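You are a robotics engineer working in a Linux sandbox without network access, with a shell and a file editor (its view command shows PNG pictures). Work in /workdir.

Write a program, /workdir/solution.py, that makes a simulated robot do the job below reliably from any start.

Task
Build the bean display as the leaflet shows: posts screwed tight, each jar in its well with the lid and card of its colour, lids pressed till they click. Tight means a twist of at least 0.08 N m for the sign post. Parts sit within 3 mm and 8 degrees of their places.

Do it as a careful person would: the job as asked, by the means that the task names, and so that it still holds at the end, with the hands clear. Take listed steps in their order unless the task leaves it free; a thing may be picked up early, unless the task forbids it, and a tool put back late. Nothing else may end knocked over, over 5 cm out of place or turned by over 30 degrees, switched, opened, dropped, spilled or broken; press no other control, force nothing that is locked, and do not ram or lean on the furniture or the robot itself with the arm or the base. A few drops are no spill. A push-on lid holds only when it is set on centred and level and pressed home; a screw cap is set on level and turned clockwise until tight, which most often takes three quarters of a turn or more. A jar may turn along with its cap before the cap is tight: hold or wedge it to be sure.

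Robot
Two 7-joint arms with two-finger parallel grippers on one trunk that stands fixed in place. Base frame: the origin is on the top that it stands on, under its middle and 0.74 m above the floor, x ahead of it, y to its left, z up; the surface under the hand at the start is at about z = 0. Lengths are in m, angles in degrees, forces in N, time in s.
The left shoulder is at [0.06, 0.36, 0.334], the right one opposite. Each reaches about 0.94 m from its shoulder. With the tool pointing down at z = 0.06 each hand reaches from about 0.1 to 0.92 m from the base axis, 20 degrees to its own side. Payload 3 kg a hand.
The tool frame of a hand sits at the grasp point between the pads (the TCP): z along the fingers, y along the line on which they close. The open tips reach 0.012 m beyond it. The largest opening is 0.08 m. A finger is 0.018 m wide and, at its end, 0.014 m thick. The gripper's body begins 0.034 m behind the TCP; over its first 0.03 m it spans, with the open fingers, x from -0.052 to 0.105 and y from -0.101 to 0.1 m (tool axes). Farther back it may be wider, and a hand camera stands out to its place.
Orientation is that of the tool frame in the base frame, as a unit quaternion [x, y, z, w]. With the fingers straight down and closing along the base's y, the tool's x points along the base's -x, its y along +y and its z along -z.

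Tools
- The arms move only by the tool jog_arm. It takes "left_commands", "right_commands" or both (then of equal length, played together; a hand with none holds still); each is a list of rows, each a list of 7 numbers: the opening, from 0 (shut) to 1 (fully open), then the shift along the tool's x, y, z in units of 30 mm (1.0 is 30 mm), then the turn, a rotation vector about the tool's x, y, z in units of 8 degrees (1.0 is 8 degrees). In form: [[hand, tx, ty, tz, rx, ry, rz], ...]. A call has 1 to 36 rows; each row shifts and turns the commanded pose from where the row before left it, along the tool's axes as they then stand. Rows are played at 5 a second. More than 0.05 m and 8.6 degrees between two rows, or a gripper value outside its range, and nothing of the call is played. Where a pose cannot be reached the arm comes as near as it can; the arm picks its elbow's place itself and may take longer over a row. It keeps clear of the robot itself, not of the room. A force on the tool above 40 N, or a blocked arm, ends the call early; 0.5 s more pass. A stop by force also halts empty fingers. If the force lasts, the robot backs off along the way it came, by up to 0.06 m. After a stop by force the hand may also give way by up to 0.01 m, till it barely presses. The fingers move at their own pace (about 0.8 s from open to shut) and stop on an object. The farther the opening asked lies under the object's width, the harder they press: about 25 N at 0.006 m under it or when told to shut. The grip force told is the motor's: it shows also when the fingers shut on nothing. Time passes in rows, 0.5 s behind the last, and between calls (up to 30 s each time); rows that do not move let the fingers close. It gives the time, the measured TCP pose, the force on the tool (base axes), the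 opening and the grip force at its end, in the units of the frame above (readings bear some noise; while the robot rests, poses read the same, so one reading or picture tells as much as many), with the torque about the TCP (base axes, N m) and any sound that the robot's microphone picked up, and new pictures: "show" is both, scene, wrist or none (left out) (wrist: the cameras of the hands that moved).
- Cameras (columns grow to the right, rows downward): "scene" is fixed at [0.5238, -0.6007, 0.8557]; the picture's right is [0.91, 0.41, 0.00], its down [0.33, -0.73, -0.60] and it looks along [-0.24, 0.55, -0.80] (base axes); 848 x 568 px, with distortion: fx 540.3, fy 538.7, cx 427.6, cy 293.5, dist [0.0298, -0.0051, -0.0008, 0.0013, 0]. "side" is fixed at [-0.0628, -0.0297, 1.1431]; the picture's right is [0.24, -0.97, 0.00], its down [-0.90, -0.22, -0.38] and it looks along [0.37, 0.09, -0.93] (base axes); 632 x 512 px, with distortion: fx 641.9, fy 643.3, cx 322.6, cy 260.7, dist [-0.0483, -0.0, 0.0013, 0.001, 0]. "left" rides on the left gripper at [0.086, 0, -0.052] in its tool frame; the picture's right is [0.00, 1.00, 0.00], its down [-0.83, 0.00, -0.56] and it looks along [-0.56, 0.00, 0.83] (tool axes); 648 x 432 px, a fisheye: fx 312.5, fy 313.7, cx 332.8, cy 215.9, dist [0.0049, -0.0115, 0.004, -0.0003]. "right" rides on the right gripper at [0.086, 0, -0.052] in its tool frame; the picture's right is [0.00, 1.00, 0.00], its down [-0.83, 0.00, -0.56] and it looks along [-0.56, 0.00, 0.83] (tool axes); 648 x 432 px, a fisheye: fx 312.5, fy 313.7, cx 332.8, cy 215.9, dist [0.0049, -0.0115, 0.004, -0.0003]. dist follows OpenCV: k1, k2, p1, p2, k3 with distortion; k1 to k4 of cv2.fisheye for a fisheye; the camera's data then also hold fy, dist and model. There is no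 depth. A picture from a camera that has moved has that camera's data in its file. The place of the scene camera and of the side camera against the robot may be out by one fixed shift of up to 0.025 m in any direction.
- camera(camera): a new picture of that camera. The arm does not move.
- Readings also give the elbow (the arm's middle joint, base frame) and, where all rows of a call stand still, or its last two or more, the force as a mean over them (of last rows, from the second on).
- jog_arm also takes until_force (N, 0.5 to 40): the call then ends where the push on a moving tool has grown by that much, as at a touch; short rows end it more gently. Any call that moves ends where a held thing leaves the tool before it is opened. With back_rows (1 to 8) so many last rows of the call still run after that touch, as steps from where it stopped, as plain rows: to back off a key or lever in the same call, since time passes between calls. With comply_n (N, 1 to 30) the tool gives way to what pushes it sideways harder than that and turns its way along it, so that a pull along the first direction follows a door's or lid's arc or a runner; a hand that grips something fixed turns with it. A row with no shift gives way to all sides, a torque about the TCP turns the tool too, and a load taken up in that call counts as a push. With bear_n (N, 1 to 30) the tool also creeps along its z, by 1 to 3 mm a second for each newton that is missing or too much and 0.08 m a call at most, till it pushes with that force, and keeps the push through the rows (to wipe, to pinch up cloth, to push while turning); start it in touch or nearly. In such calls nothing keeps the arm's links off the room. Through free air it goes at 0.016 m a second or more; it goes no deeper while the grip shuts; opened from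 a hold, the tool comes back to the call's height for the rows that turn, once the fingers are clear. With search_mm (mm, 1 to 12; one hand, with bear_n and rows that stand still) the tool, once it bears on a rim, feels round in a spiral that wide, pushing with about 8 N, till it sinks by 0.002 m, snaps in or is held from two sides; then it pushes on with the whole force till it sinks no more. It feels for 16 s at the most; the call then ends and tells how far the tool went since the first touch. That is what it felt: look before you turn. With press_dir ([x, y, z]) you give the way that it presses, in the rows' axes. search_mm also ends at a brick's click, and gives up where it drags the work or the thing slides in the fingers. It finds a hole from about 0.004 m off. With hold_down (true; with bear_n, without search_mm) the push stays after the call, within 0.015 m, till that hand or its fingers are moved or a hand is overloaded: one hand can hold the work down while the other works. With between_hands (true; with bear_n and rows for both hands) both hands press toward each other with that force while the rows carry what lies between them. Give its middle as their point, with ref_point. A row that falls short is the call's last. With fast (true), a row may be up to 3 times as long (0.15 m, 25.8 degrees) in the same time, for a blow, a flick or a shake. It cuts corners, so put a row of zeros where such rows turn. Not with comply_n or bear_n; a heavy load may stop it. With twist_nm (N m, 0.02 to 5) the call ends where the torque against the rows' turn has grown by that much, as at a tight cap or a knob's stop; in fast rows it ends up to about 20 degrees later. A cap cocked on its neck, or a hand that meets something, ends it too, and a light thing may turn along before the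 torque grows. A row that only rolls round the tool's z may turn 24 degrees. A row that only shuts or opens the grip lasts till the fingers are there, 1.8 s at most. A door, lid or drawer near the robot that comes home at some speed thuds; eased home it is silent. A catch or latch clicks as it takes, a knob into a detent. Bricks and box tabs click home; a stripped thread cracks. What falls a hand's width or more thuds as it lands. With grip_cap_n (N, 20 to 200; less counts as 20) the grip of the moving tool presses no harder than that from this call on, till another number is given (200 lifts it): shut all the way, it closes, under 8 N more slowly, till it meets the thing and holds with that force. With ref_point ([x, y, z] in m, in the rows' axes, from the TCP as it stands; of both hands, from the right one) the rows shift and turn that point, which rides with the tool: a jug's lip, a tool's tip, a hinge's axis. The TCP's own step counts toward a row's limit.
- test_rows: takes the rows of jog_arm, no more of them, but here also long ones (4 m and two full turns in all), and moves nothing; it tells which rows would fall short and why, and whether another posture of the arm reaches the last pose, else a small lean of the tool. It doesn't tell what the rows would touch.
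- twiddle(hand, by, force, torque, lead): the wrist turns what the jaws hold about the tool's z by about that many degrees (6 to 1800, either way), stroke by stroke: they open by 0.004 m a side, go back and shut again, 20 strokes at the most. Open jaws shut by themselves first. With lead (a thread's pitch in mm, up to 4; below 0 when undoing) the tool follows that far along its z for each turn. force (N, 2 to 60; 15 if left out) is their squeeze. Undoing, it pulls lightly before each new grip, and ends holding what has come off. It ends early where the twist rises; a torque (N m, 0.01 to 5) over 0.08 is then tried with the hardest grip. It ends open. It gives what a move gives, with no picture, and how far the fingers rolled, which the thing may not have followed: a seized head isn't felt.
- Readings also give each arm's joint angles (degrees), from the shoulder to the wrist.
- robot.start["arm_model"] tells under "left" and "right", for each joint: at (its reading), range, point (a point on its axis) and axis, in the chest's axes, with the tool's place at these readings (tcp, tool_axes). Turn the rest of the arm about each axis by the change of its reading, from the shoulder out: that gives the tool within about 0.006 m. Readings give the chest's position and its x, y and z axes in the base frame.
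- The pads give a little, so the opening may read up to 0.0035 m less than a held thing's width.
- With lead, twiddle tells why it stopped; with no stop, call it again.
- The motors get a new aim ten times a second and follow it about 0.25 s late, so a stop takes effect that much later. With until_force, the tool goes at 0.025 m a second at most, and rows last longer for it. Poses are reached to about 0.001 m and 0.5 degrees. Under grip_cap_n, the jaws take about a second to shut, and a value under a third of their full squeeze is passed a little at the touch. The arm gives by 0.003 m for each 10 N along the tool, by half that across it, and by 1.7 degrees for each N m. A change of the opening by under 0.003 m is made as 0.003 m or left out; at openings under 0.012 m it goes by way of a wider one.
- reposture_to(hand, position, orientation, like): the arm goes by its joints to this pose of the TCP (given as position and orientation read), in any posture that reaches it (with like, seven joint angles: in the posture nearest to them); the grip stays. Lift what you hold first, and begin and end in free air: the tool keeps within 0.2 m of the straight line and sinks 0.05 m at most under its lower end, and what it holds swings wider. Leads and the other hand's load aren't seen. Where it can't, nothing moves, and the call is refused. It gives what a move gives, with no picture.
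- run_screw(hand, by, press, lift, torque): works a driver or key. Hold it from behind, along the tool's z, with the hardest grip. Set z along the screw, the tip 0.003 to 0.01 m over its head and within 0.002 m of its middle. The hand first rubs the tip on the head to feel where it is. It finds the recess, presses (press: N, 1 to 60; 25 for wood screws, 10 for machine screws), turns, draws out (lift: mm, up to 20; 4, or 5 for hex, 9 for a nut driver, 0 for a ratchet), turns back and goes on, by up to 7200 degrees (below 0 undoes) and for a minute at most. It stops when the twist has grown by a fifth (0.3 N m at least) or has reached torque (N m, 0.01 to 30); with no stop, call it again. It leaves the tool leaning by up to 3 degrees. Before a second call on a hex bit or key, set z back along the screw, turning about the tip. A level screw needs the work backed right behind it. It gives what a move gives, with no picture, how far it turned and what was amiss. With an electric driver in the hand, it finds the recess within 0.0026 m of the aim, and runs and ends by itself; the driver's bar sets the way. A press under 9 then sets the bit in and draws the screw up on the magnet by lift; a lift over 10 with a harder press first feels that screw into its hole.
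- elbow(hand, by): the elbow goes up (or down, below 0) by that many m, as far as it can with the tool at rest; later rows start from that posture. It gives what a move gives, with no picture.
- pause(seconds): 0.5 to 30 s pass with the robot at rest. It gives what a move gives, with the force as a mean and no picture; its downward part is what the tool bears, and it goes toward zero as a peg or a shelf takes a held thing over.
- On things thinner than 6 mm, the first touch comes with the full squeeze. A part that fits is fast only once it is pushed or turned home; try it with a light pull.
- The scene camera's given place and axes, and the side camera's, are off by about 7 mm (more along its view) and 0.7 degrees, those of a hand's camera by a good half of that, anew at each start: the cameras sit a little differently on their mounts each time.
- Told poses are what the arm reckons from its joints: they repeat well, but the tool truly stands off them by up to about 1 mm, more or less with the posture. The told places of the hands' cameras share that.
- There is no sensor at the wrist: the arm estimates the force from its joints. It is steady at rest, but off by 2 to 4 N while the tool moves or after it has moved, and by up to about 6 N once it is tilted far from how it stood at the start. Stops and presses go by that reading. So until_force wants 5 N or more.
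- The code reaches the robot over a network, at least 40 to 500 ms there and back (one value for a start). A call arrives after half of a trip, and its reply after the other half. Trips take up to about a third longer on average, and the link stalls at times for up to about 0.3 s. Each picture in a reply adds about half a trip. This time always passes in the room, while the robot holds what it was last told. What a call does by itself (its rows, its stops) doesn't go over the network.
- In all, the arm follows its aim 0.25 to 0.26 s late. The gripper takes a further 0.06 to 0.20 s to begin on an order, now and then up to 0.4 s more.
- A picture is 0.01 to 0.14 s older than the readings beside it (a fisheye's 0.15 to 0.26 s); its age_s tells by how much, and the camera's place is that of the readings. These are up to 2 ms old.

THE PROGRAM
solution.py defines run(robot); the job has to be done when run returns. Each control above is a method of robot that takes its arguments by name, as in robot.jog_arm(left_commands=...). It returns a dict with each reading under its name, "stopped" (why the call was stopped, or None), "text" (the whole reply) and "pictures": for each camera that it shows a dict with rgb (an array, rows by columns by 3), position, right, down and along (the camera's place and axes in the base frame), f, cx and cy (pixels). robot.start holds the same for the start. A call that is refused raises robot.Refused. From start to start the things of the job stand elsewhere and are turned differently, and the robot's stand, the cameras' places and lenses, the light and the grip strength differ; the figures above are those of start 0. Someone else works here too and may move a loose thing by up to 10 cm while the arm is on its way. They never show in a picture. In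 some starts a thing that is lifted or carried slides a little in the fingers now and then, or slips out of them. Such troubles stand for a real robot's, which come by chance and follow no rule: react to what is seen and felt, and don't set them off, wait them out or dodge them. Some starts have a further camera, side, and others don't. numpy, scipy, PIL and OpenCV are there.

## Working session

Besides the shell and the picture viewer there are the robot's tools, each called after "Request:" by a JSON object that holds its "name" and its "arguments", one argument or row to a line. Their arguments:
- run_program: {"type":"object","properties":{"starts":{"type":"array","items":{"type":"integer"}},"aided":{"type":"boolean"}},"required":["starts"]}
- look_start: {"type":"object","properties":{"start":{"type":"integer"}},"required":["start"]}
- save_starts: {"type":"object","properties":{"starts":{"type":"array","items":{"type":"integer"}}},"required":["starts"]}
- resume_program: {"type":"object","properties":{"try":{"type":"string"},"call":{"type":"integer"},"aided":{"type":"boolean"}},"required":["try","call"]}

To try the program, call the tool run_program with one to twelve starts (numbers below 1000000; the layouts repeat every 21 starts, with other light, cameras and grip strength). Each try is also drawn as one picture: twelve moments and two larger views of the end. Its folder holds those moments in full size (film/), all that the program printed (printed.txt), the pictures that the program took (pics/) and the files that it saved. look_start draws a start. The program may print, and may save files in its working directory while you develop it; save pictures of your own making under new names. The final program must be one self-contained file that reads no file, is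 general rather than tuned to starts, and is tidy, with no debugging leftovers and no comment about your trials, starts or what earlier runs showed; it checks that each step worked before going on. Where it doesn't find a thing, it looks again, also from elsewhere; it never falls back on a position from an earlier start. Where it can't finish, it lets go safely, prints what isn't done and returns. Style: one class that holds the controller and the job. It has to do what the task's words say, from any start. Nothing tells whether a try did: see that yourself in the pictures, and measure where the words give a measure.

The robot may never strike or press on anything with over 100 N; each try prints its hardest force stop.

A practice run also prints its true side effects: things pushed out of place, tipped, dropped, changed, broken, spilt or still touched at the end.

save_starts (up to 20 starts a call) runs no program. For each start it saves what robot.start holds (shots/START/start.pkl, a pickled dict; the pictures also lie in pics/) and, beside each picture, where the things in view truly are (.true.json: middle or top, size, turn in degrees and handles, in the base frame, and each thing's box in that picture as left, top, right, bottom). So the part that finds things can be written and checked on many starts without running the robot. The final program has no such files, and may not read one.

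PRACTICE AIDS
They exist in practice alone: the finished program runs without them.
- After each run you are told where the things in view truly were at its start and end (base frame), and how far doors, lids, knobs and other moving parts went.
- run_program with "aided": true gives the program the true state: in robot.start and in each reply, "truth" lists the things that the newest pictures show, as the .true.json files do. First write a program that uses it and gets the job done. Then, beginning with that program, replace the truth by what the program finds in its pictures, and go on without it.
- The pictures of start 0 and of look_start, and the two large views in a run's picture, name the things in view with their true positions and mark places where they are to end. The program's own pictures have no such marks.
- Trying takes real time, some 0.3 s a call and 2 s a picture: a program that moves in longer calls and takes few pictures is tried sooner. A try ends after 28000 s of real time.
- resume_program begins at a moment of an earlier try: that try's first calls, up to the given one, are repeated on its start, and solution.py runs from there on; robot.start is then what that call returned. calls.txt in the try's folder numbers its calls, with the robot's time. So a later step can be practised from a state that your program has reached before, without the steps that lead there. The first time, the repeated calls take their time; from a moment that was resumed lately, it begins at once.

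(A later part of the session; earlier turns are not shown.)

```bash
cd /workdir && cat dev/p7_job.py dev/fake.py dev/e_mix.py dev/build.sh
```

```text
    # ------------------------------------------------------------------------------------- the job

    def lay_out(self):
        """The sites of all the parts, in the leaflet's order."""
        def site(kind, colour, host, x, y, z):
            return altered(part(kind, self.base.p + self.base.R @ [x, y, z], self.base.R, colour),
                           host=host, thing=None, tight=False)

        stations, ends, floor = list(zip(self.order, STATIONS)), (HOLE_Y, -HOLE_Y), BASE_TOP - WELL_DEPTH
        posts = [site("post", None, self.base, HOLE_X, y, BASE_TOP) for y in ends]
        jars = [site("jar", colour, self.base, WELL_X, y, floor) for colour, y in stations]
        lids = [site("lid", jar.colour, jar, WELL_X, y, floor + JAR_HEIGHT - LID_DEPTH)
                for jar, y in zip(jars, STATIONS)]
        cards = [site("card", colour, self.base, SLOT_X, y, BASE_TOP - SLOT_DEPTH) for colour, y in stations]
        finials = [site("finial", None, post, HOLE_X, y, BASE_TOP + WOOD + PIN - FINIAL_DEPTH)
                   for post, y in zip(posts, ends)]
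        self.sites = [*posts, *jars, *lids, *cards, site("sign", None, self.base, HOLE_X, 0, BASE_TOP + WOOD), *finials]

    def open_sites(self, kind):
        return [site for site in self.sites if site.kind == kind and site.thing is None]

    def parts_for(self, site):
        """The parts that may go to a site: of its colour, not yet built in, and with no other in the way."""
        return [thing for thing in self.all_of(site.kind) if thing.colour == site.colour
                and not any(other.thing is thing for other in self.sites)
                and all(other is thing and not thing.parked for other in self.standing_on(site))]

    def built_before(self, kind, shift):
        """The solids that the display will have when a kind's turn comes, if the base is shifted so."""
        built = [self.base, *(site for site in self.sites if site.kind in STEPS[:STEPS.index(kind)])]
        return [piece for site in built for piece in bulk_of(altered(site, p=site.p + shift))]

    def clear_ahead(self, shift):
        """Moves parts that the growing display would hem in to open table."""
        for kind in ("lid", "sign", "finial"):
            gone = [thing for thing in self.things if thing.kind in STEPS[:STEPS.index(kind)]]
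            for thing in self.all_of(kind):
                later = self.solids(gone + [thing]) + self.built_before(kind, shift)
                site = next(site for site in self.sites if (site.kind, site.colour) == (kind, thing.colour))
                if not any(self.easiest_stance(thing, grips, later)
                           for grips in (grips_for(kind)[:3], grips_for(kind)[3:])):
                    for _ in range(3):
                        plan = self.relay(thing, altered(site, p=site.p + shift), self.solids([thing]), later)
                        if plan is None or self.carry_out(thing, plan):
                            break

    def slides(self, host, point, length):
        """The shifts of the rack or the base that take a point away from the robot, and how cramped each leaves it."""
        shifts, balls = length * spin(UP, [0, 30, -30, 55, -55]) @ off_robot(point), balls_of(host.kind)
        others = self.bulks([thing for thing in self.things if root(thing) is host])
        room = gap_to(others, (host.p + shifts)[:, None] + balls[:, :3] @ host.R.T, balls[:, 3], 0.008)
        return shifts, 1 - room / 0.008

    def drag(self, hand, host, shift):
        """Slides the rack or the base, which the fingers have hold of."""
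        start = self.pose(hand)[0]
        self.move(hand, self.aim[hand][0] + shift, step=0.004, until_force=24 if host is self.base else 14)
        self.displace(host, host.p + (self.pose(hand)[0] - start) * [1, 1, 0], host.R)

    def slot_cost(self, slot, shift):
        """How hard it would be to put a card in its slot, with some room to spare, if the base were shifted so."""
        shift = shift - 0.003 * off_robot(slot.p)
        solids = self.solids(self.things) + self.built_before("card", shift)
        for grips in (grips_for("card")[:20], grips_for("card")[20:]):
            costs = [stance.cost + stance.grip.cost for hand in HANDS
                     for stance in self.putting_stances(hand, altered(slot, p=slot.p + shift), grips, solids)]
            if costs:
                return min(costs)
        return np.inf

    def slide_base(self, jar, shift):
        """Slides the empty base, with the fingers in a jar's well."""
        stances = [stance for hand in HANDS for stance in self.stances(
            hand, altered(jar, kind="well"), grips_for("well")[:1], 0, self.solids([self.base]))]
        for stance in sorted(stances, key=lambda stance: stance.cost):
            if self.travel(stance.hand, stance.above):
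                self.set_opening(stance.hand, HANDLING["well"].width)
                if self.track_base(self.look(stance.hand)) and self.descend(altered(jar, kind="well"), stance):
                    self.drag(stance.hand, self.base, shift)
                    self.rise(stance.hand, "well")
                return self.refind_base()

    def make_room(self):
        """Slides the base off where the robot itself keeps the hands from a slot, and clears its surroundings."""
        still, origin, slots = np.zeros(3), self.base.p, self.open_sites("card")
        for jar, slot in 2 * list(zip(self.open_sites("jar"), slots)):
            length = min(SHIFT, MOST_SHIFT - np.linalg.norm(self.base.p - origin))
            if length > 0.01 and self.slot_cost(slot, still) > AWKWARD_SLOT:
                shifts, cramped = self.slides(self.base, slot.p, length)
                costs = cramped + [max(self.slot_cost(other, shift) for other in slots) for shift in shifts]
                self.clear_ahead(shifts[costs.argmin()])
                self.slide_base(jar, shifts[costs.argmin()])
        self.clear_ahead(still)

    def slide_rack(self):
        """Where the robot itself keeps the hands from a card, slides the rack off by another card."""
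        pairs = [(card, site) for site in self.open_sites("card") for card in self.parts_for(site)]
        stuck = [card for card, site in pairs if not (
            self.plan(card, site, self.solids([card])) or self.relay(card, site, *2 * [self.solids([card])]))]
        handles = [(card, self.easiest_stance(card, grips_for("card"), self.solids([card])))
                   for card, _ in pairs if stuck and card.host is stuck[0].host]
        for card, stance in sorted((pair for pair in handles if pair[1]), key=lambda pair: pair[1].cost):
            if self.reach(card, stance):
                hand, opening = stance.hand, self.opening[stance.hand]
                self.set_opening(hand, 0, rows=2)
                shifts, cramped = self.slides(card.host, stuck[0].p, SHIFT)
                self.drag(hand, card.host, shifts[cramped.argmin()])
                self.set_opening(hand, opening, rows=2)
                self.rise(hand, "card")
                return

    def choose(self, sites):
        """The part to move next and its plan. The hardest goes first, while there are free seats for a relay."""
        plans = [[(thing, plan) for thing in self.parts_for(site)
                  if (plan := self.plan(thing, site, self.solids([thing])))] for site in sites]
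        least = [min((plan.cost for _, plan in pairs), default=np.inf) for pairs in plans]
        for i in np.argsort(least)[::-1]:
            for thing in self.parts_for(sites[i]) if least[i] > AWKWARD_PLAN else ():
                plan = self.relay(thing, sites[i], self.solids([thing]), self.solids([thing]), least[i] - 1)
                if plan:
                    return thing, plan
        direct = [pair for pairs in plans for pair in pairs]

        def cost(pair):
            thing, plan = pair
            rivals = [other for rival, other in direct if rival is not thing and other.site is not plan.site]
            rest = min((other.cost for other in rivals), default=50) if thing.colour is None else -2 * plan.cost
            return plan.cost + rest - 100 * (root(thing) is self.base)

        return min(direct, key=cost, default=None)

    def stow(self, hand, plan):
        """Puts the held thing back, or else down wherever its grip allows."""
        thing = self.held[hand]
        places = [(thing.origin, plan)] if lean(thing.origin.R) < 3 else []
        places += [(spare, None) for spare in self.spare_sites(thing, plan.site, self.solids())]
        return any(self.holds(hand, thing.kind) and self.put(hand, *place) for place in places)

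    def carry_out(self, thing, plan):
        """Takes a thing to the plan's site; where that fails, puts it down or finds out where it now is."""
        hand = plan.hand
        if self.take(thing, plan) and self.put(hand, plan.site, plan.put):
            return True
        if self.held[hand] is not None and self.stow(hand, plan):
            self.balked[hand].append(plan.above)
            return False
        if self.held[hand] is not None:
            if self.holds(hand, thing.kind):
                raise RuntimeError(f"a {thing.kind} could be neither seated nor put down")
            self.in_hands()
            self.held[hand] = None
        self.relocate(thing)
        return False

    def tighten(self, post, site):
        """Grips a post that stands in its hole from straight above, and screws it tight."""
        for _ in range(3):
            stance = not site.tight and self.easiest_stance(post, grips_for("post")[:1], self.solids([post]))
            if stance and self.reach(post, stance):
                site.tight = self.screw(stance.hand)
                self.rise(stance.hand, "post")
                self.track_base(self.look(stance.hand))
        if not site.tight:
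            raise RuntimeError("a post could not be screwed tight")

    def finish(self, thing, site, hand):
        """Checks a part that was just let go on its site, and screws or presses it home; whether it is."""
        views = self.observe(hand, [thing])
        seen = views and self.sight_askew(views, thing, hand, site)
        if not views:
            self.refind_base()
        if not (seen and seen.match > 0.45 and seen.cover > 0.15):
            self.relocate(thing)
            seen, views = thing, []
        if not is_in(seen, site):
            thing.p, thing.R = seen.p, seen.R
            return False
        if site.kind == "post":
            self.tighten(thing, site)
        if site.kind == "card":
            home, high = (self.sight(views, altered(thing, p=site.p + lift * UP), sliding(thing, 0.001), 0.002)
                          for lift in (0, CARD_SLIDE))
            if seen.p[2] > site.p[2] + 0.0015 or support(home) < support(high) + 5:
                return self.travel(hand, self.stance.above) and self.press_home(hand, thing)
        return True

    def do_step(self, kind):
        """Builds in all the parts of one kind."""
        for _ in range(14):
            sites = self.open_sites(kind)
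            choice = sites and self.choose(sites)
            if not choice:
                break
            thing, plan = choice
            if (self.carry_out(thing, plan) and any(plan.site is site for site in sites)
                    and self.finish(thing, plan.site, plan.hand)):
                plan.site.thing = thing
        if self.open_sites(kind):
            raise RuntimeError(f"no way was found to seat each {kind}")

    def assemble(self):
        for kind in STEPS:
            if kind == "card":
                self.slide_rack()
            self.do_step(kind)

    def withdraw(self):
        """Sets down what a hand still holds, and takes both hands away from the work."""
        for hand, thing in self.held.items():
            if thing is not None:
                self.move(hand, self.aim[hand][0] * [1, 1, 0], step=0.01, until_force=7)
                self.let_go(hand)
        for hand in 2 * HANDS:
            self.give_way(hand, self.joints(self.mate(hand)))

    def build(self):
        try:
            self.survey()
            self.lay_out()
            self.make_room()
            self.assemble()
            print("The display is built.")
        except (RuntimeError, self.robot.Refused) as trouble:
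            undone = [f"{site.colour or 'a'} {site.kind}" for site in self.sites if site.thing is None]
            print(f"Stopped, as {trouble}. Not built in: {', '.join(undone) or 'all parts'}.")
        self.withdraw()
from off import *
class Fake:
    class Refused(Exception): pass
    def __init__(s,st):
        s.start=pickle.load(open(f'/workdir/shots/{st}/start.pkl','rb'))
def world(st):
    b=BeanDisplay(Fake(st));T=truths(st)
    sg=[t for t in T if t[0]=='sign'][0][2]
    b.base=part('base',[0.255 if sg[0]>.34 else .205,0.03-0.05*round((0.03-sg[1])/.05),0]);b.things=[b.base]
    lids=list(COLOURS)
    for k,c,p,yaw in T:
        if k=='post':
            d=spin(UP,yaw)@EX
            b.things+=[part('post',np.r_[p[:2],.018]),part('post',np.r_[p[:2],.018]+.06*d)]
        elif k=='lid': b.things.append(part(k,p*[1,1,0],colour=lids.pop()))
        elif k=='card': b.things.append(part(k,np.r_[p[:2],.005],spin(UP,yaw+90),c))
        elif k=='sign': b.things.append(part(k,p*[1,1,0],spin(UP,yaw+90)))
        else: b.things.append(part(k,p*[1,1,0],colour=c))
    posts, cards = b.all_of("post"), b.all_of("card")
    b.things += [part("holder", *midway(posts, posts[0].p - posts[1].p)),part("rack", *midway(cards, sum(card.R[:, 1] for card in cards))),part('leaflet',[b.base.p[0]+.245,b.base.p[1],0])]
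    for t in posts: t.host=b.all_of('holder')[0]
    for t in cards: t.host=b.all_of('rack')[0]
    b.surveyed=True;b.order=list(COLOURS)
    return b,T
def steps(b):
    for t,y in zip(b.all_of('post'),(HOLE_Y,-HOLE_Y)): yield t,b.site('post',None,HOLE_X,y,BASE_TOP)
    for k,x,z in (('jar',WELL_X,BASE_TOP-WELL_DEPTH),('lid',WELL_X,BASE_TOP-WELL_DEPTH+JAR_HEIGHT-LID_DEPTH),('card',SLOT_X,BASE_TOP-SLOT_DEPTH)):
        for c,y in zip(b.order,STATIONS): yield [t for t in b.all_of(k) if t.colour==c][0],b.site(k,c,x,y,z)
    yield b.all_of('sign')[0],b.site('sign',None,HOLE_X,0,BASE_TOP+WOOD)
    for t,y in zip(b.all_of('finial'),(HOLE_Y,-HOLE_Y)): yield t,b.site('finial',None,HOLE_X,y,BASE_TOP+WOOD+PIN-FINIAL_DEPTH)
def pitch_of(g): return round(np.degrees(np.arcsin(-g.R[0,2])))

def state(run,name):
    n,d=pickle.load(open(f'/workdir/runs/{run}/ck_{name}.pkl','rb'))
    b=BeanDisplay.__new__(BeanDisplay);b.__dict__.update(d);b.random=np.random.default_rng(0);return b
def one(b,k,c): return [t for t in b.all_of(k) if t.colour==c][0]
def run(robot):
    global STEPS
    key=round(robot.start['pictures']['scene']['f'],1) if 'pictures' in robot.start else 0
    def f(b):
        global STEPS
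        try:
            if not b.surveyed:
                b.survey();ckpt(b,'survey');print(b.order,[(mm(m[:3]),m[3:]) for m in b.mount.values()])
                for t in b.things: print(nm(t),mm(t.p),round(heading(t.R),1),round(t.match,2),round(t.cover,1))
            if not b.sites: b.lay_out()
            if key in (540.3,719.7):
                w=['hop','rise'][::1 if key==540.3 else -1];b.drops={'post':w[:],'finial':w[:]}
                b.make_room()
                for k in('post','sign','finial'): b.do_step(k)
                return
            if key in (609.0,595.2):
                for i,t in enumerate(sorted(b.things,key=lambda t:t.kind)):
                    if t.kind in('jar','lid','card','sign'):
                        site=[u for u in b.sites if (u.kind,u.colour)==(t.kind,t.colour)][0];plan=b.plan(t,site,b.solids([t]))
                        if plan:
                            b.drops={t.kind:['hop' if (i+(key==609.0))%2 else 'rise']};p,R=t.p,t.R
                            if b.take(t,plan):
                                if b.drops[t.kind]: b.travel(plan.hand,plan.put.above)
                                b.in_hands();b.held[plan.hand]=None;t.p=t.p*[1,1,0];t.R=R
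                                b.look_at(plan.hand,t.p+.02*UP,.26);b.look_at(b.mate(plan.hand),t.p+.02*UP,.26)
                return
            if b.open_sites('post'): b.make_room()
            b.assemble()
            ckpt(b,'end');print('DONE')
        finally:
            b.withdraw()
    guarded(robot,f)
#!/bin/bash
# build.sh [experiment.py]  (experiment gets dev/e_head.py in front)
cd /workdir; cat dev/p[0-8]_*.py > dev/main.py
if [ -n "$1" ]; then cat dev/main.py dev/e_head.py dev/e_lib.py $1 > solution.py; else cat dev/main.py dev/p9_*.py > solution.py 2>/dev/null; fi
python3 -m py_compile solution.py
```

```bash
cd /workdir && cat dev/p3_motion.py dev/e_head.py dev/e_lib.py dev/e_all.py
```

```text
class BeanDisplay:
    """The controller and the job."""

    def __init__(self, robot):
        self.robot = robot
        self.readings = dict(robot.start)
        self.arms = {hand: arm_from(robot.start, hand) for hand in HANDS}
        self.opening = {hand: FULL_OPENING for hand in HANDS}
        self.aim = {hand: self.pose(hand) for hand in HANDS}
        self.mount = {hand: np.zeros(6) for hand in HANDS}
        self.held = {hand: None for hand in HANDS}
        self.things = []
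        self.sites = []
        self.berths = []
        self.balked = {hand: [] for hand in HANDS}
        self.trail = {hand: [] for hand in HANDS}
        self.base = None
        self.order = []
        self.stance = None
        self.watcher = None
        self.grey = {}
        self.heard = ""
        self.surveyed = False
        self.random = np.random.default_rng(0)

    # ------------------------------------------------------------------------------------ readings

    def call(self, control, **arguments):
        reply = getattr(self.robot, control)(**arguments)
        self.readings.update(reply)
        self.heard += str(reply.get("heard", ""))
        return reply

    def pose(self, hand):
        return (np.array(self.readings[hand + "_position"]),
                Rotation.from_quat(self.readings[hand + "_orientation"]).as_matrix())

    def joints(self, hand):
        return np.array(self.readings[hand + "_joint angles"])

    def width(self, hand):
        return self.readings[hand + "_width"]

    def push(self, hand):
        return np.array(self.readings[hand + "_contact_force"])

    # --------------------------------------------------------------------------------- short moves

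    def jog(self, hand, rows, **options):
        """Plays rows of (shift in m, turn in degrees) and keeps track of the commanded pose."""
        p, R = self.aim[hand]
        commands = []
        for shift, turn in rows:
            commands.append([float(v) for v in (self.opening[hand] / FULL_OPENING,
                                                *np.divide(shift, 0.03), *np.divide(turn, 8))])
            p, R = p + R @ shift, R @ turn_matrix(turn)
        reply = self.call("jog_arm", **{hand + "_commands": commands}, **options)
        real_p, real_R = self.pose(hand)
        astray = np.linalg.norm(real_p - p) > 0.004 or np.linalg.norm(turn_vector(real_R @ R.T)) > 2
        self.aim[hand] = (real_p, real_R) if reply["stopped"] or astray or "bear_n" in options else (p, R)
        return reply

    def stand(self, hand, rows=1, **options):
        return self.jog(hand, [(np.zeros(3), np.zeros(3))] * rows, **options)

    def move(self, hand, p, R=None, step=0.02, **options):
        """Moves the tool in a straight line, by at most step a row."""
        p0, R0 = self.aim[hand]
        turn = np.zeros(3) if R is None else turn_vector(R0.T @ R)
        count = int(np.clip(np.ceil(max(np.linalg.norm(p - p0) / step, np.linalg.norm(turn) / 6)), 1, 34))
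        rows = [((R0 @ turn_matrix(turn * i / count)).T @ (p - p0) / count, turn / count) for i in range(count)]
        return self.jog(hand, rows, **options)

    def set_opening(self, hand, opening, **options):
        self.opening[hand] = float(np.clip(opening, 0, FULL_OPENING))
        return self.stand(hand, **options)

    # ---------------------------------------------------------------------------------- clearances

    def in_hands(self):
        """The things that the hands hold, brought up to where they now are."""
        for hand, thing in self.held.items():
            if thing is not None:
                p, R = self.pose(hand)
                thing.p, thing.R = p + R @ thing.grip.p, R @ thing.grip.R
        return [thing for thing in self.held.values() if thing is not None]

    def bulks(self, without=(), within=None):
        """The solids of all that stands about, less the given things and those right at a point."""
        gone = [*without, *self.held.values()]
        return [piece for thing in self.things if not any(thing is other for other in gone)
                for piece in bulk_of(thing) if within is None or distance_to(piece, within) > 0.01]

    def solids(self, without=()):
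        """All that an arm must keep off; the wall on the right and the next bench lie by the base."""
        middle = self.base.p[1] if self.base else 0.08
        sides = [solid([0.3, min(middle - 0.72, -0.62) - 0.5, 0.5], [1.5, 0.5, 1]),
                 solid([0.3, middle + 0.74 + 0.5, 0], [1.5, 0.5, 0.35])]
        return ROOM + MAST + sides + self.bulks(without) + ([] if self.surveyed else UNSEEN)

    def load_balls(self, hand):
        """The hand and what it holds, with room for that to slide down, in the tool frame."""
        thing = self.held[hand]
        if thing is None:
            return hand_balls(hand, self.opening[hand])
        balls = balls_of(thing.kind)
        balls = np.vstack([balls, balls[balls[:, 2] < balls[:, 2].min() + 0.001] - [0, 0, 0.012, 0]])
        balls[:, :3] = balls[:, :3] @ thing.grip.R.T + thing.grip.p
        return np.vstack([hand_balls(hand, self.width(hand)), balls])

    def hand_gap(self, balls, p, R, solids):
        return gap_to(solids + FEET, balls[:, :3] @ np.swapaxes(R, 1, 2) + p[:, None], balls[:, 3])

    def arm_gap(self, hand, q, solids, other=True):
        """How clear the links are of the room, and they and the hand of the robot, less a margin.

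        The other arm counts as it stands, not at all, or in the given postures.
        """
        arm = self.arms[hand]
        p, R = tool_pose(arm, q)
        coarse = hand_balls(hand, FULL_OPENING)
        coarse = np.vstack([coarse[coarse[:, 3] > 0.012], [[0, y, -0.005, 0.02] for y in (-0.045, 0, 0.045)]])
        centres = np.concatenate([link_balls(arm, q), coarse[:, :3] @ np.swapaxes(R, 1, 2) + p[:, None]], 1)
        radii = np.r_[arm.balls[:, 3], coarse[:, 3]]
        link = np.r_[arm.link, np.full(len(coarse), 6)]
        upper, lower, stout = link <= 1, link >= 5, (link >= 4) & (radii > 0.04)
        gaps = [gap_to(solids, centres[:, link < 6], radii[link < 6]),
                gap_to(FEET, centres[:, stout], radii[stout]),
                gap_between(centres[:, lower], radii[lower], centres[:, upper], radii[upper])]
        if other is not False:
            mate = self.mate(hand)
            postures = np.atleast_2d(self.joints(mate) if other is True else other)
            load = self.load_balls(mate)
            load = load[(load[:, 3] > 0.0085) | (np.arange(len(load)) % 12 == 0)]
            for links, mate_p, mate_R in zip(link_balls(self.arms[mate], postures), *tool_pose(self.arms[mate], postures)):
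                gaps.append(gap_between(centres, radii, np.vstack([links, load[:, :3] @ mate_R.T + mate_p]),
                                        np.r_[self.arms[mate].balls[:, 3], load[:, 3]]) - 0.01)
        return np.min(gaps, 0) - 0.008

    def posture_gap(self, hand, q, other=True):
        solids = self.solids()
        return np.minimum(self.arm_gap(hand, q, solids, other),
                          self.hand_gap(self.load_balls(hand), *tool_pose(self.arms[hand], q), solids))

    @staticmethod
    def mate(hand):
        return HANDS[1 - HANDS.index(hand)]

    def postures_for(self, hand, p, R, solids, other=False):
        """For each pose the easiest clear posture, and its cost, which is infinite if there is none."""
        arm = self.arms[hand]
        seeds = seed_postures(arm, hand, p, R)
        count = seeds.shape[1]
        q, reached = solve_arm(arm, seeds.reshape(-1, 7), np.repeat(p, count, 0), np.repeat(R, count, 0))
        reached &= (np.abs(q[:, 4]) < WRIST_ROLL) & (strain(arm, q) < MOST_STRAIN)
        cost = np.full(len(q), np.inf)
        if reached.any():
            gap = self.arm_gap(hand, q[reached], solids, other)
            cost[reached] = np.where(gap > 0, strain(arm, q[reached]) + 2 * np.clip(1 - gap / 0.03, 0, 1), np.inf)
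        best = cost.reshape(-1, count).argmin(1) + count * np.arange(len(p))
        return q[best], cost[best]

    # ----------------------------------------------------------------------------------- long ways

    def leg(self, hand, a, b, sway):
        """Postures from a to b, close enough to check; what is carried leans by no more than a sway."""
        arm, thing = self.arms[hand], self.held[hand]
        hops = int(np.ceil(max(1, np.max(np.abs(b - a) / [40, 40, 50, 40, 60, 50, 110]))))
        stops = np.linspace(a, b, hops + 1)
        while True:
            dense = np.concatenate([np.linspace(u, v, 10, endpoint=False) for u, v in zip(stops, stops[1:])])
            if thing is None or lean(tool_pose(arm, dense)[1] @ thing.grip.R).max() < sway + lean(
                    tool_pose(arm, stops[[0, -1]])[1] @ thing.grip.R).max():
                return stops[1:], dense
            if len(stops) > 9:
                return None
            stops = np.linspace(a, b, 2 * len(stops) - 1)
            p, R = tool_pose(arm, stops[1:-1])
            stops[1:-1] = solve_arm(arm, stops[1:-1], p, levelled(R, thing.grip.R[:, 2]), 12)[0]

    def way_points(self, hand, start, goal, spread, margin):
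        """Postures through which a way may lead: over both ends, between them, at random and the way the arm came."""
        arm, thing = self.arms[hand], self.held[hand]
        share = np.r_[0, 0, 0, 1, 1, 1, 0.5, 0.5, 0.5, self.random.random(spread)]
        q = start + share[:, None] * (goal - start)
        p, R = tool_pose(arm, q)
        p[:, 2] += np.r_[[0.06, 0.12, 0.2] * 3, self.random.uniform(0.05, 0.3, spread)]
        p[9:, :2] += self.random.normal([0.05, 0], 0.1, (spread, 2))
        q[9:] += self.random.random((spread, 1)) ** 2 * (FOLDED - q[9:]) * [0.5, 1, 1, 1, 1, 1, 0]
        if thing is not None:
            R = levelled(R, thing.grip.R[:, 2])
        q = np.vstack([solve_arm(arm, q, p, R, 15)[0], *self.trail[hand][-10:]])
        upright = thing is None or lean(tool_pose(arm, q)[1] @ thing.grip.R) < 5
        return q[upright & (self.posture_gap(hand, q) > margin)]

    def find_way(self, hand, goal):
        """The stops of a short clear way to a posture, or None."""
        start = self.joints(hand)
        ends = self.posture_gap(hand, np.array([start, goal]))
        for spread, margin in ((0, 0.02), (25, 0.02), (50, 0.012), (80, 0.006)) if ends[1] > 0 else ():
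            sway = 10 if margin == 0.02 or getattr(self.held[hand], "kind", None) == "jar" else 60
            nodes = np.vstack([start, goal, self.way_points(hand, start, goal, spread, margin)])
            gaps = self.posture_gap(hand, nodes)
            queue, done = [(0.0, 0.0, 0, 0, [])], set()
            while queue:
                _, length, node, before, stops = heapq.heappop(queue)
                if node in done:
                    continue
                if node != before:
                    leg = self.leg(hand, nodes[before], nodes[node], sway)
                    if leg is None:
                        continue
                    along = np.linspace(0, 1, len(leg[1]), endpoint=False)
                    needed = np.minimum(margin, np.minimum(gaps[before] - 0.003 + 2 * margin * along,
                                                           gaps[node] - 0.003 + 2 * margin * (1 - along)))
                    if (self.posture_gap(hand, leg[1]) < needed).any():
                        continue
                    stops = stops + list(leg[0])
                if node == 1:
                    return stops
                done.add(node)
                for onward in set(range(len(nodes))) - done:
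                    so_far = length + np.linalg.norm(nodes[onward] - nodes[node]) + 15
                    heapq.heappush(queue, (so_far + np.linalg.norm(nodes[onward] - goal), so_far, onward, node, stops))
        return None

    def give_way(self, hand, posture):
        """Folds an arm up where it is far from the other, as that stands and on its way to a posture."""
        arm, mate = self.arms[hand], self.mate(hand)
        choices = np.array([[turn, lift, 0, elbow, 0, 85, 0] for turn in range(-80, 61, 20)
                            for lift, elbow in ((-40, 135), (-35, 95), (-20, 70))], float)
        way = np.linspace(self.joints(mate), posture, 4)
        others = np.vstack([*link_balls(self.arms[mate], way), tool_pose(self.arms[mate], way)[0]])
        own = np.concatenate([link_balls(arm, choices)[:, arm.link >= 3], tool_pose(arm, choices)[0][:, None]], 1)
        apart = gap_between(own, np.zeros(own.shape[1]), others, 0.0)
        room = [self.arm_gap(mate, posture[None], [], choice)[0] for choice in choices]
        cost = (np.linalg.norm(choices - self.joints(hand), axis=1) / 2000 - np.minimum(apart, 0.45)
                - 20 * np.minimum(room, 0.025))
        clear = self.posture_gap(hand, choices) > 0.03
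        return any(np.abs(goal - self.joints(hand)).max() < 10 or self.follow(hand, self.find_way(hand, goal))
                   for goal in choices[clear][np.argsort(cost[clear])][:3])

    def travel(self, hand, goal, beside=False):
        """Takes the arm to a posture, beside the other or with that out of the way; whether it got there."""
        mate, load = self.mate(hand), self.held[hand]
        far = np.abs(goal - self.joints(hand)).max() > 8
        for attempt in range(1 if beside else 3):
            if (far or attempt) and not beside and not self.give_way(mate, goal) and load is None:
                self.give_way(hand, self.joints(mate))
                self.give_way(mate, goal)
            if self.follow(hand, self.find_way(hand, goal)):
                return True
            if load is not None and not self.holds(hand, load.kind):
                break
        return False

    def follow(self, hand, stops):
        return stops is not None and all(self.hop(hand, q) for q in stops)

    def hop(self, hand, q, halvings=2):
        """Goes by the joints to a near posture; in shorter hops if the robot refuses."""
        p, R = tool_pose(self.arms[hand], q[None])
        self.watcher = None if self.watcher == hand else self.watcher
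        try:
            reply = self.call("reposture_to", hand=hand, position=p[0].tolist(), like=q.tolist(),
                              orientation=Rotation.from_matrix(R[0]).as_quat().tolist())
        except self.robot.Refused:
            return halvings > 0 and all(self.hop(hand, stop, halvings - 1) for stop in ((self.joints(hand) + q) / 2, q))
        self.aim[hand] = self.pose(hand) if reply["stopped"] else (p[0], R[0])
        self.trail[hand].append(self.joints(hand))
        return not reply["stopped"]


import pickle, sys, traceback, time, base64, zlib
np.set_printoptions(precision=2,suppress=True,linewidth=200)
def mm(v): return (np.array(v)*1000).round(1)
def nm(t): return f"{t.colour or ''} {t.kind}".strip()
def rd(b,h,tag=''): print(f'  [{b.n}]',tag,'tcp',mm(b.pose(h)[0]),'F',b.push(h),'w',b.width(h),'grip',b.readings[h+'_grasp_force'])
class Logged(BeanDisplay):
    def __init__(s,robot):
        super().__init__(robot);s.shots=[];s.n=0;s.cks=0
    def call(s,control,**a):
        try: r=super().call(control,**a)
        except s.robot.Refused as e:
            print(f'   [{s.n}] REFUSED {control}',e,a.get('hand'),np.array(a.get('like',[])),np.array(a.get('position',[])),'from',s.joints('left'),s.joints('right'));raise
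        s.n+=1
        if r.get('stopped'):
            h=a.get('hand') or ('left' if 'left_commands' in a else 'right')
            print(f'   [{s.n}] {control}',h,r['stopped'].split(';')[0].replace('the force on the tool changed by as much as was asked','FORCE'),mm(s.pose(h)[0]),s.push(h))
        if r.get('heard'): print(f'   [{s.n}] heard',r['heard'])
        if 'search_mm' in a or control=='twiddle': print('      ',{k:v for k,v in r.items() if not k.startswith(('left','right','chest','pictures','text','arm_model','truth','stopped'))})
        return r
    def jog(s,hand,rows,**o):
        p,R=s.aim[hand]
        for shift,turn in rows: p,R=p+R@shift,R@turn_matrix(turn)
        r=super().jog(hand,rows,**o);q,S=s.pose(hand)
        if not r['stopped'] and 'bear_n' not in o and sys._getframe(1).f_code.co_name!='bear' and (np.linalg.norm(q-p)>.003 or np.linalg.norm(turn_vector(S@R.T))>1.5):
            print(f'   [{s.n}] SHORT',hand,'by',mm(q-p),turn_vector(S@R.T),'at',mm(q),'q',s.joints(hand),'|',[l for l in r['text'].split('\n') if not l.startswith(('left_','right_','chest','clock')) and 'joints allow' not in l])
        return r
    def look(s,hand):
        v=super().look(hand);r=s.readings
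        pic={**r['pictures'][hand],'rgb':cv2.imencode('.png',r['pictures'][hand]['rgb'])[1]}
        s.in_hands()
        s.shots.append(dict(tag=str(s.n),cam=hand,pic=pic,read={k:x for k,x in r.items() if k not in('pictures','truth','arm_model')},truth=r.get('truth'),things=pickle.dumps(s.things),held={h:(None if t is None else [i for i,u in enumerate(s.things) if u is t][0]) for h,t in s.held.items()}))
        return v
    def sight(s,views,thing,*a):
        t=super().sight(views,thing,*a);who=sys._getframe(1).f_code.co_name
        if who!='track_base' or t.match<.7 or np.linalg.norm(t.p-thing.p)>.001: print(f'      #{len(s.shots)-1} {who} {nm(thing)} m{t.match:.2f} c{t.cover:.2f} d{mm(t.p-thing.p)} r{turn_vector(t.R@thing.R.T)}')
        return t
    def sight_askew(s,views,thing,*a):
        t=super().sight_askew(views,thing,*a);f=sys._getframe(1);who=f.f_code.co_name
        if who=='sight_load': who=f.f_back.f_code.co_name
        c=t.p+t.R[:,2]*{'post':.072,'jar':.031,'lid':.0075,'card':.023,'sign':.0225,'finial':.013}[t.kind];e=''
        T=[u for sh in s.shots[-len(views):] for u in sh['truth'] or [] if u['name'].split()[-1]==t.kind and np.linalg.norm(u['centre']-c)<.04]
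        if T: u=min(T,key=lambda u:np.linalg.norm(u['centre']-c));e=f' TRUE{mm(u["centre"]-c)} t{u["tilt"]}'
        print(f'      #{len(s.shots)-1} {who} v{len(views)} m{t.match:.2f} c{t.cover:.2f} d{mm(middle_of(t)-middle_of(thing))} r{np.linalg.norm(turn_vector(t.R@thing.R.T)):.1f} lean{lean(t.R):.1f}{e}')
        return t
    def seen_in(s,hand,site):
        r=super().seen_in(hand,site)
        if not r: print('   NOT SEEN IN',mm(middle_of(s.held[hand])-middle_of(site)))
        return r
    def finish(s,*a):
        r=super().finish(*a)
        if not r: print('   FINISH FALSE')
        return r
    def stow(s,*a):
        print('   STOW');return super().stow(*a)
    def carry_out(s,thing,plan,*a):
        ckpt(s)
        print(f'== {nm(thing)} {mm(thing.p)} -> {mm(plan.site.p)} {plan.hand} pitch {-np.degrees(np.arcsin(-plan.grip.R[0,2])):.0f} grip {mm(-plan.grip.R.T@plan.grip.p)} cost {plan.cost:.1f} t={s.readings["clock"]:.0f} cpu={time.process_time():.0f}')
        r=super().carry_out(thing,plan,*a)
        if not r: print('   CARRY_OUT FAILED')
        return r
    drops={}
    def fumble(s,hand,when):
        t=s.held[hand]
        if t is not None and s.drops.get(t.kind,[None])[:1]==[when]:
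            s.drops[t.kind].pop(0);print('   TEST DROP',nm(t),when,mm(s.pose(hand)[0]))
            s.set_opening(hand,HANDLING[t.kind].width+.008,rows=2);s.set_opening(hand,0,rows=2);return True
    def take(s,thing,stance):
        r=super().take(thing,stance)
        if r: s.fumble(stance.hand,'rise')
        return r
    def hop(s,hand,*a):
        r=super().hop(hand,*a)
        return r and not s.fumble(hand,'hop')
    def lower(s,hand,site,p,R):
        r=super().lower(hand,site,p,R);print(f'   [{s.n}] lower',r,'off',mm(s.pose(hand)[0]-p),'F',s.push(hand),'w',s.width(hand));return r
    def bear(s,hand,force,**o):
        p=s.pose(hand)[0];r=super().bear(hand,force,**o);print(f'   [{s.n}] bear',force,o,'sank',mm(r-p[2]),'went',mm(s.pose(hand)[0]-p),'F',s.push(hand));return r
    def press_home(s,hand,card):
        r=super().press_home(hand,card);print('   press_home',r,'top',mm(card.p[2]+.046));return r
    def relocate(s,thing):
        p=thing.p;print('   RELOCATE',nm(thing));super().relocate(thing);print('   FOUND',mm(thing.p-p),'lean',lean(thing.R).round(),round(thing.match,2))
    def drag(s,hand,host,point):
        p=host.p;super().drag(hand,host,point);print(f'   [{s.n}] DRAG',host.kind,mm(host.p-p),s.push(hand))
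    def refind_base(s):
        p,h=s.base.p,heading(s.base.R);super().refind_base();print('   REFIND BASE',mm(s.base.p-p),heading(s.base.R)-h)
    def travel(s,hand,goal,*a):
        r=super().travel(hand,goal,*a)
        if not r: print('   TRAVEL FAILED',hand,a,goal.round(),'from',s.joints(hand).round(),'mate',s.joints(s.mate(hand)).round())
        return r
    def state(s): return dict(things=s.things,mount=s.mount,grey=s.grey,order=s.order)
    def dump(s):
        pickle.dump(dict(shots=s.shots[:60],**s.state()),open('data.pkl','wb'))
        for i in range(60,len(s.shots),60): pickle.dump(s.shots[i:i+60],open(f'more_{i:04d}.pkl','wb'))
def ckpt(b,name=None):
    d={k:v for k,v in b.__dict__.items() if k not in('robot','shots','readings')}
    d['readings']={k:v for k,v in b.readings.items() if k not in('pictures','truth','arm_model')}
    pickle.dump((b.n,d),open(f'ck_{name or b.n}.pkl','wb'));print('-- ckpt',name or b.n,end=' ')
def restore(robot,blob):
    n,d=pickle.loads(zlib.decompress(base64.b64decode(blob)))
    b=Logged.__new__(Logged);b.balked={h:[] for h in HANDS};b.__dict__.update(d);b.robot=robot;b.shots=[];b.n=n;return b
def guarded(robot,f):
    out=sys.stdout;sys.stdout=open('log.txt','w',buffering=1);t0=time.process_time()
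    b=restore(robot,STATE) if 'STATE' in globals() else Logged(robot)
    try: f(b)
    except Exception:
        traceback.print_exc(file=sys.stdout);print(traceback.format_exc().strip().split('\n')[-1],file=out)
    b.dump();sys.stdout=out;print(len(b.shots),'pics;',b.n,'calls; cpu',round(time.process_time()-t0),'clock',b.readings['clock'])

def run(robot):
    def f(b):
        try:
            if not b.surveyed:
                b.survey();ckpt(b,'survey');print(b.order,[(mm(m[:3]),m[3:]) for m in b.mount.values()])
                for t in b.things: print(nm(t),mm(t.p),round(heading(t.R),1),round(t.match,2),round(t.cover,1))
            if not b.sites: b.lay_out()
            if b.open_sites('post'): b.make_room()
            b.assemble()
            ckpt(b,'end');print('DONE')
        finally:
            b.withdraw()
    guarded(robot,f)
```

```bash
cd /workdir && grep -n "FALLEN" -A14 dev/p2_vision.py | sed -n 1,110p; cat dev/off.py | head -40; ls runs/029_start0 runs/029_start13 | tr '\n' ' '
```

```text
317:FALLEN = {"post": (WOOD_RADIUS, WOOD + PIN / 2), "finial": (FINIAL_RADIUS, 0.012), "card": CARD_HALF[::2]}
318-
319-
320-def sliding(thing, spread):
321-    """The freedom of a thing on the table."""
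322:    turns = thing.kind in ("card", "sign", "base") or thing.kind in FALLEN and lean(thing.R) > 45
323-    return free(spread, spread, 0, 0, 0, 1000 * spread * turns)
324-
325-
326-def spot(view, kind, colour, solids, fallen):
327-    """All that may be a thing of this kind and colour in one view, standing or also lying."""
328-    paint, height, least, greatest, floor = SPOTS[kind]
329-    mask = paint_map(view, colour if paint == "own" else paint) > 0.5
330-    _, _, blobs, middles = cv2.connectedComponentsWithStats(mask.astype(np.uint8))
331-    found = []
332-    for area, pixel in zip(blobs[1:, cv2.CC_STAT_AREA], middles[1:]):
333:        for lying in (False, True) if fallen and kind in FALLEN else (False,):
334:            p = on_level(view, pixel, FALLEN[kind][0] if lying else height)
335-            away = np.linalg.norm(p - view.p)
336-            if not (least < area * (away / view.focal[0]) ** 2 < greatest and away < 0.62 and -0.06 < p[0] < 0.7):
337-                continue
338-            if lying:
339:                guesses = [altered(part(kind, p - FALLEN[kind][1] * R[:, 2], R, colour), sunk=0.0)
340-                           for R in spin(UP, range(0, 360, 20)) @ spin(EY, 90)]
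341-            else:
342-                p = np.r_[p[:2] + (kind == "jar") * 0.7 * JAR_RADIUS * unit((p - view.p)[:2]), floor]
343-                guesses = [part(kind, p, spin(EY, LEAFLET_LEAN - 90) if kind == "disc" else np.eye(3), colour)]
344-            fits = sorted((fit([view], guess, sliding(guess, 0.015), 0.014, solids) for guess in guesses), key=certainty)
345-            found += [thing for thing in fits[-3:] if thing.match > 0.45 and thing.cover > 0.4]
346-    return found
347-
348-
349-def search(views, kind, colour, solids, fallen=False):
350-    """The places of a kind and colour that the views agree on, the surest first."""
351-    if kind == "sign":
352-        rough = find_bar(views, "sign", "dark", SIGN_HALF[:2], 2 * SIGN_HALF[2])
353-        spotted = [part("sign", rough.p + shift * rough.R[:, 0], rough.R) for shift in (0, 0.009, -0.009, 0.018, -0.018)]
import sys;sys.path.insert(0,'/workdir/dev')
from main import *
import pickle,glob,time
from truth import truth
from mont import mont
np.set_printoptions(precision=2,suppress=True,linewidth=200)
def mkview(s,mount=np.zeros(6),grey=None):
    pic=s['pic'];h=s['cam'];rd=s['read']
    rgb=pic['rgb'].astype(np.float32)
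    if grey is None:
        c=rgb[20:280:4,80:570:4].reshape(-1,3)+1;grey=np.median(c/c[:,1:2],0)
    R=Rotation.from_matrix(np.array([pic['right'],pic['down'],pic['along']]).T).as_matrix()
    tp,tR=np.array(rd[h+'_position']),Rotation.from_quat(rd[h+'_orientation']).as_matrix()
    return Record(hand=h,rgb=(rgb/grey).astype(np.float32),p=pic['position']+R@mount[:3],R=R@turn_matrix(mount[3:]),told_p=pic['position'],told_R=R,lens=np.r_[pic['dist'][::-1],1],focal=np.array([pic['f'],pic['fy']]),centre=np.array([pic['cx'],pic['cy']]),maps={},solids=placed(hand_solids(rd[h+'_width']),tp,tR)+FEET+MAST,grey=grey)
def draw(v,things,solids=[],scale=2,reach=2):
    im=cv2.resize(np.clip(v.rgb,0,255).astype(np.uint8),None,fx=scale,fy=scale,interpolation=cv2.INTER_CUBIC)
    for t in things:
        rows,n=showing(v,t,solids)
        if len(rows)<2: continue
        off,sure,_=find_edges(v,t,rows,reach)
        uv=project(v,OUTLINES[t.kind].point[rows]@t.R.T+t.p)
        for u,o,s in zip(uv,off,sure):
            cv2.circle(im,tuple((((u+.5)*scale-.5)*16).astype(int)),16,(0,255,255) if s>.4 and abs(o)<1.5 else (255,0,255),-1,cv2.LINE_AA,4)
    return im
def rec(kind,p,yaw=0,colour=None): return part(kind,p,spin(UP,yaw),colour)

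def load(f):
    S=pickle.load(open(f,'rb'));V=[];greys={}
    for s in S:
        v=mkview(s,grey=greys.get(s['cam']));greys[s['cam']]=v.grey;v.tag=s['tag'];v.truth=s['truth'];V.append(v)
    return V
def calib(V,verbose=False):
    first=[v for v in V if v.tag in('first','survey 2')][0] if V[0].tag!='first' else V[0]
    base=find_bar([first],'base','wood',BASE_HALF,BASE_TOP);out=[]
    for h in HANDS:
        W=[v for v in V if v.hand==h]
        if not W: continue
        G=[fit([v],base,free(.02,.02,.02,2,2,3),(14,8,4,2.5,2),[]) for v in W]
        use=[(v,g) for v,g in zip(W,G) if g.match>.7 and g.cover>.6]
        m,p,R=solve_mount(*zip(*use))
runs/029_start0: calls.txt ck_54.pkl ck_75.pkl ck_90.pkl ck_survey.pkl data.pkl film.png log.txt printed.txt solution.py  runs/029_start13: calls.txt ck_114.pkl ck_149.pkl ck_173.pkl ck_194.pkl ck_234.pkl ck_52.pkl ck_69.pkl ck_85.pkl ck_survey.pkl data.pkl film.png log.txt printed.txt solution.py 
```

```bash
cd /workdir && cut -c1-200 runs/029_start0/log.txt | tail -32; echo; cut -c1-200 runs/029_start13/log.txt | tail -32
```

```text
-- ckpt 75 == post [389.8 266.   18. ] -> [299.3 195.   28. ] right pitch 0 grip [  0.   0. 136.] cost 0.7 t=152 cpu=28
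      #22 confirms post m0.67 c1.00 d[ 0.4 -1.   0. ] r[0. 0. 0.]
   TEST DROP post rise [389.8 265.2 218.8]
   STOW
   RELOCATE post
      #24 confirms post m0.45 c0.62 d[ 0.7 -0.2  0. ] r[0. 0. 0.]
      #24 confirms post m0.12 c1.10 d[-5.6  0.5  0. ] r[0. 0. 0.]
      #24 confirms post m0.17 c0.48 d[-0.8 -3.6  0. ] r[0. 0. 0.]
      #24 confirms post m0.90 c1.43 d[ 0.4 -1.2  0. ] r[0. 0. 0.]
   FOUND [  0.2  -0.4 -65. ] lean 0.0 0.9
   CARRY_OUT FAILED
-- ckpt 90 == post [390.2 264.9  18. ] -> [299.3 195.   28. ] right pitch 0 grip [  0.   0. 136.] cost 0.8 t=182 cpu=30
      #25 confirms post m0.83 c1.00 d[-0.3 -0.4  0. ] r[0. 0. 0.]
      #27 take_aim v2 m0.86 c1.54 d[ 0.3 -0.1 -0. ] r0.1 lean0.1
   [106] jog_arm right stopped in row 10 (right hand): FORCE [299.  194.8 166.5] [-2.1 -1.9  4.4]
   [106] lower True off [0.4 0.  3.2] F [-2.1 -1.9  4.4] w 0.0076
      #29 seen_in v2 m0.69 c1.51 d[ 0.  -0.3  0.2] r0.0 lean0.0
   [111] twiddle right the twist at the wrist rose to the torque asked for [299.8 195.2 164.2] [-2.9 -0.5  0.8]
       {'clock': 290.8, 'fingers rolled': 1060.0, 'strokes': 8}
   [112] twiddle right the twist at the wrist rose to the torque asked for [299.9 195.5 164.1] [-2.  -0.3  0.8]
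       {'clock': 302.2, 'fingers rolled': 2.0, 'strokes': 2}
      #31 finish v2 m0.88 c2.00 d[-0.4  0.2  1. ] r0.2 lean0.2
Traceback (most recent call last):
  File "solution.py", line 1926, in guarded
    try: f(b)
         ~^^^
  File "solution.py", line 1944, in f
    for k in('post','sign','finial'): b.do_step(k)
                                      ~~~~~~~~~^^^
  File "solution.py", line 1795, in do_step
    raise RuntimeError(f"no way was found to seat each {kind}")
RuntimeError: no way was found to seat each post

   RELOCATE finial
      #51 confirms finial m0.00 c0.00 d[0. 0. 0.] r[0. 0. 0.]
      #51 confirms finial m0.00 c0.00 d[0. 0. 0.] r[0. 0. 0.]
      #51 confirms finial m0.00 c0.00 d[0. 0. 0.] r[0. 0. 0.]
      #52 confirms finial m0.00 c0.00 d[0. 0. 0.] r[0. 0. 0.]
      #52 confirms finial m0.00 c0.00 d[0. 0. 0.] r[0. 0. 0.]
      #52 confirms finial m0.00 c0.00 d[0. 0. 0.] r[0. 0. 0.]
      #53 confirms finial m0.00 c0.00 d[0. 0. 0.] r[0. 0. 0.]
      #53 confirms finial m0.00 c0.00 d[0. 0. 0.] r[0. 0. 0.]
      #53 confirms finial m0.00 c0.00 d[0. 0. 0.] r[0. 0. 0.]
      #55 confirms finial m0.00 c0.45 d[0. 0. 0.] r[0. 0. 0.]
      #55 confirms finial m0.00 c0.00 d[0. 0. 0.] r[0. 0. 0.]
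      #55 confirms finial m0.87 c1.17 d[ 0.8 -1.   0. ] r[0. 0. 0.]
   FOUND [  1.1  -0.6 -67.8] lean 0.0 0.87
   CARRY_OUT FAILED
-- ckpt 234 == finial [ 297.  -183.3  168.4] -> [ 296.3 -182.3  168.4] left pitch 0 grip [ 0.   0.  15.5] cost 4.4 t=659 cpu=51
      #56 confirms finial m0.94 c1.00 d[0.4 2.7 0. ] r[0. 0. 0.]
      #58 track_base base m0.88 c0.52 d[0.7 1.2 0. ] r[0.   0.   0.02]
      #58 take_aim v2 m0.92 c0.96 d[-0.8 -0.2  0.4] r0.0 lean0.0 TRUE[ 1.1 -2.4 -0.6] t0
   [253] lower True off [-0.2 -0.2  0.4] F [-1.2  1.8  6.6] w 0.0193
      #60 seen_in v2 m0.83 c1.10 d[-0.4 -0.   0.5] r0.2 lean0.3 TRUE[ 1.4 -1.6 -1.2] t0
      #62 finish v2 m0.91 c2.00 d[-0.   0.  -0.5] r0.5 lean0.5 TRUE[ 1.1 -1.9  0.2] t0
Traceback (most recent call last):
  File "solution.py", line 1926, in guarded
    try: f(b)
         ~^^^
  File "solution.py", line 1944, in f
    for k in('post','sign','finial'): b.do_step(k)
                                      ~~~~~~~~~^^^
  File "solution.py", line 1795, in do_step
    raise RuntimeError(f"no way was found to seat each {kind}")
RuntimeError: no way was found to seat each finial
```

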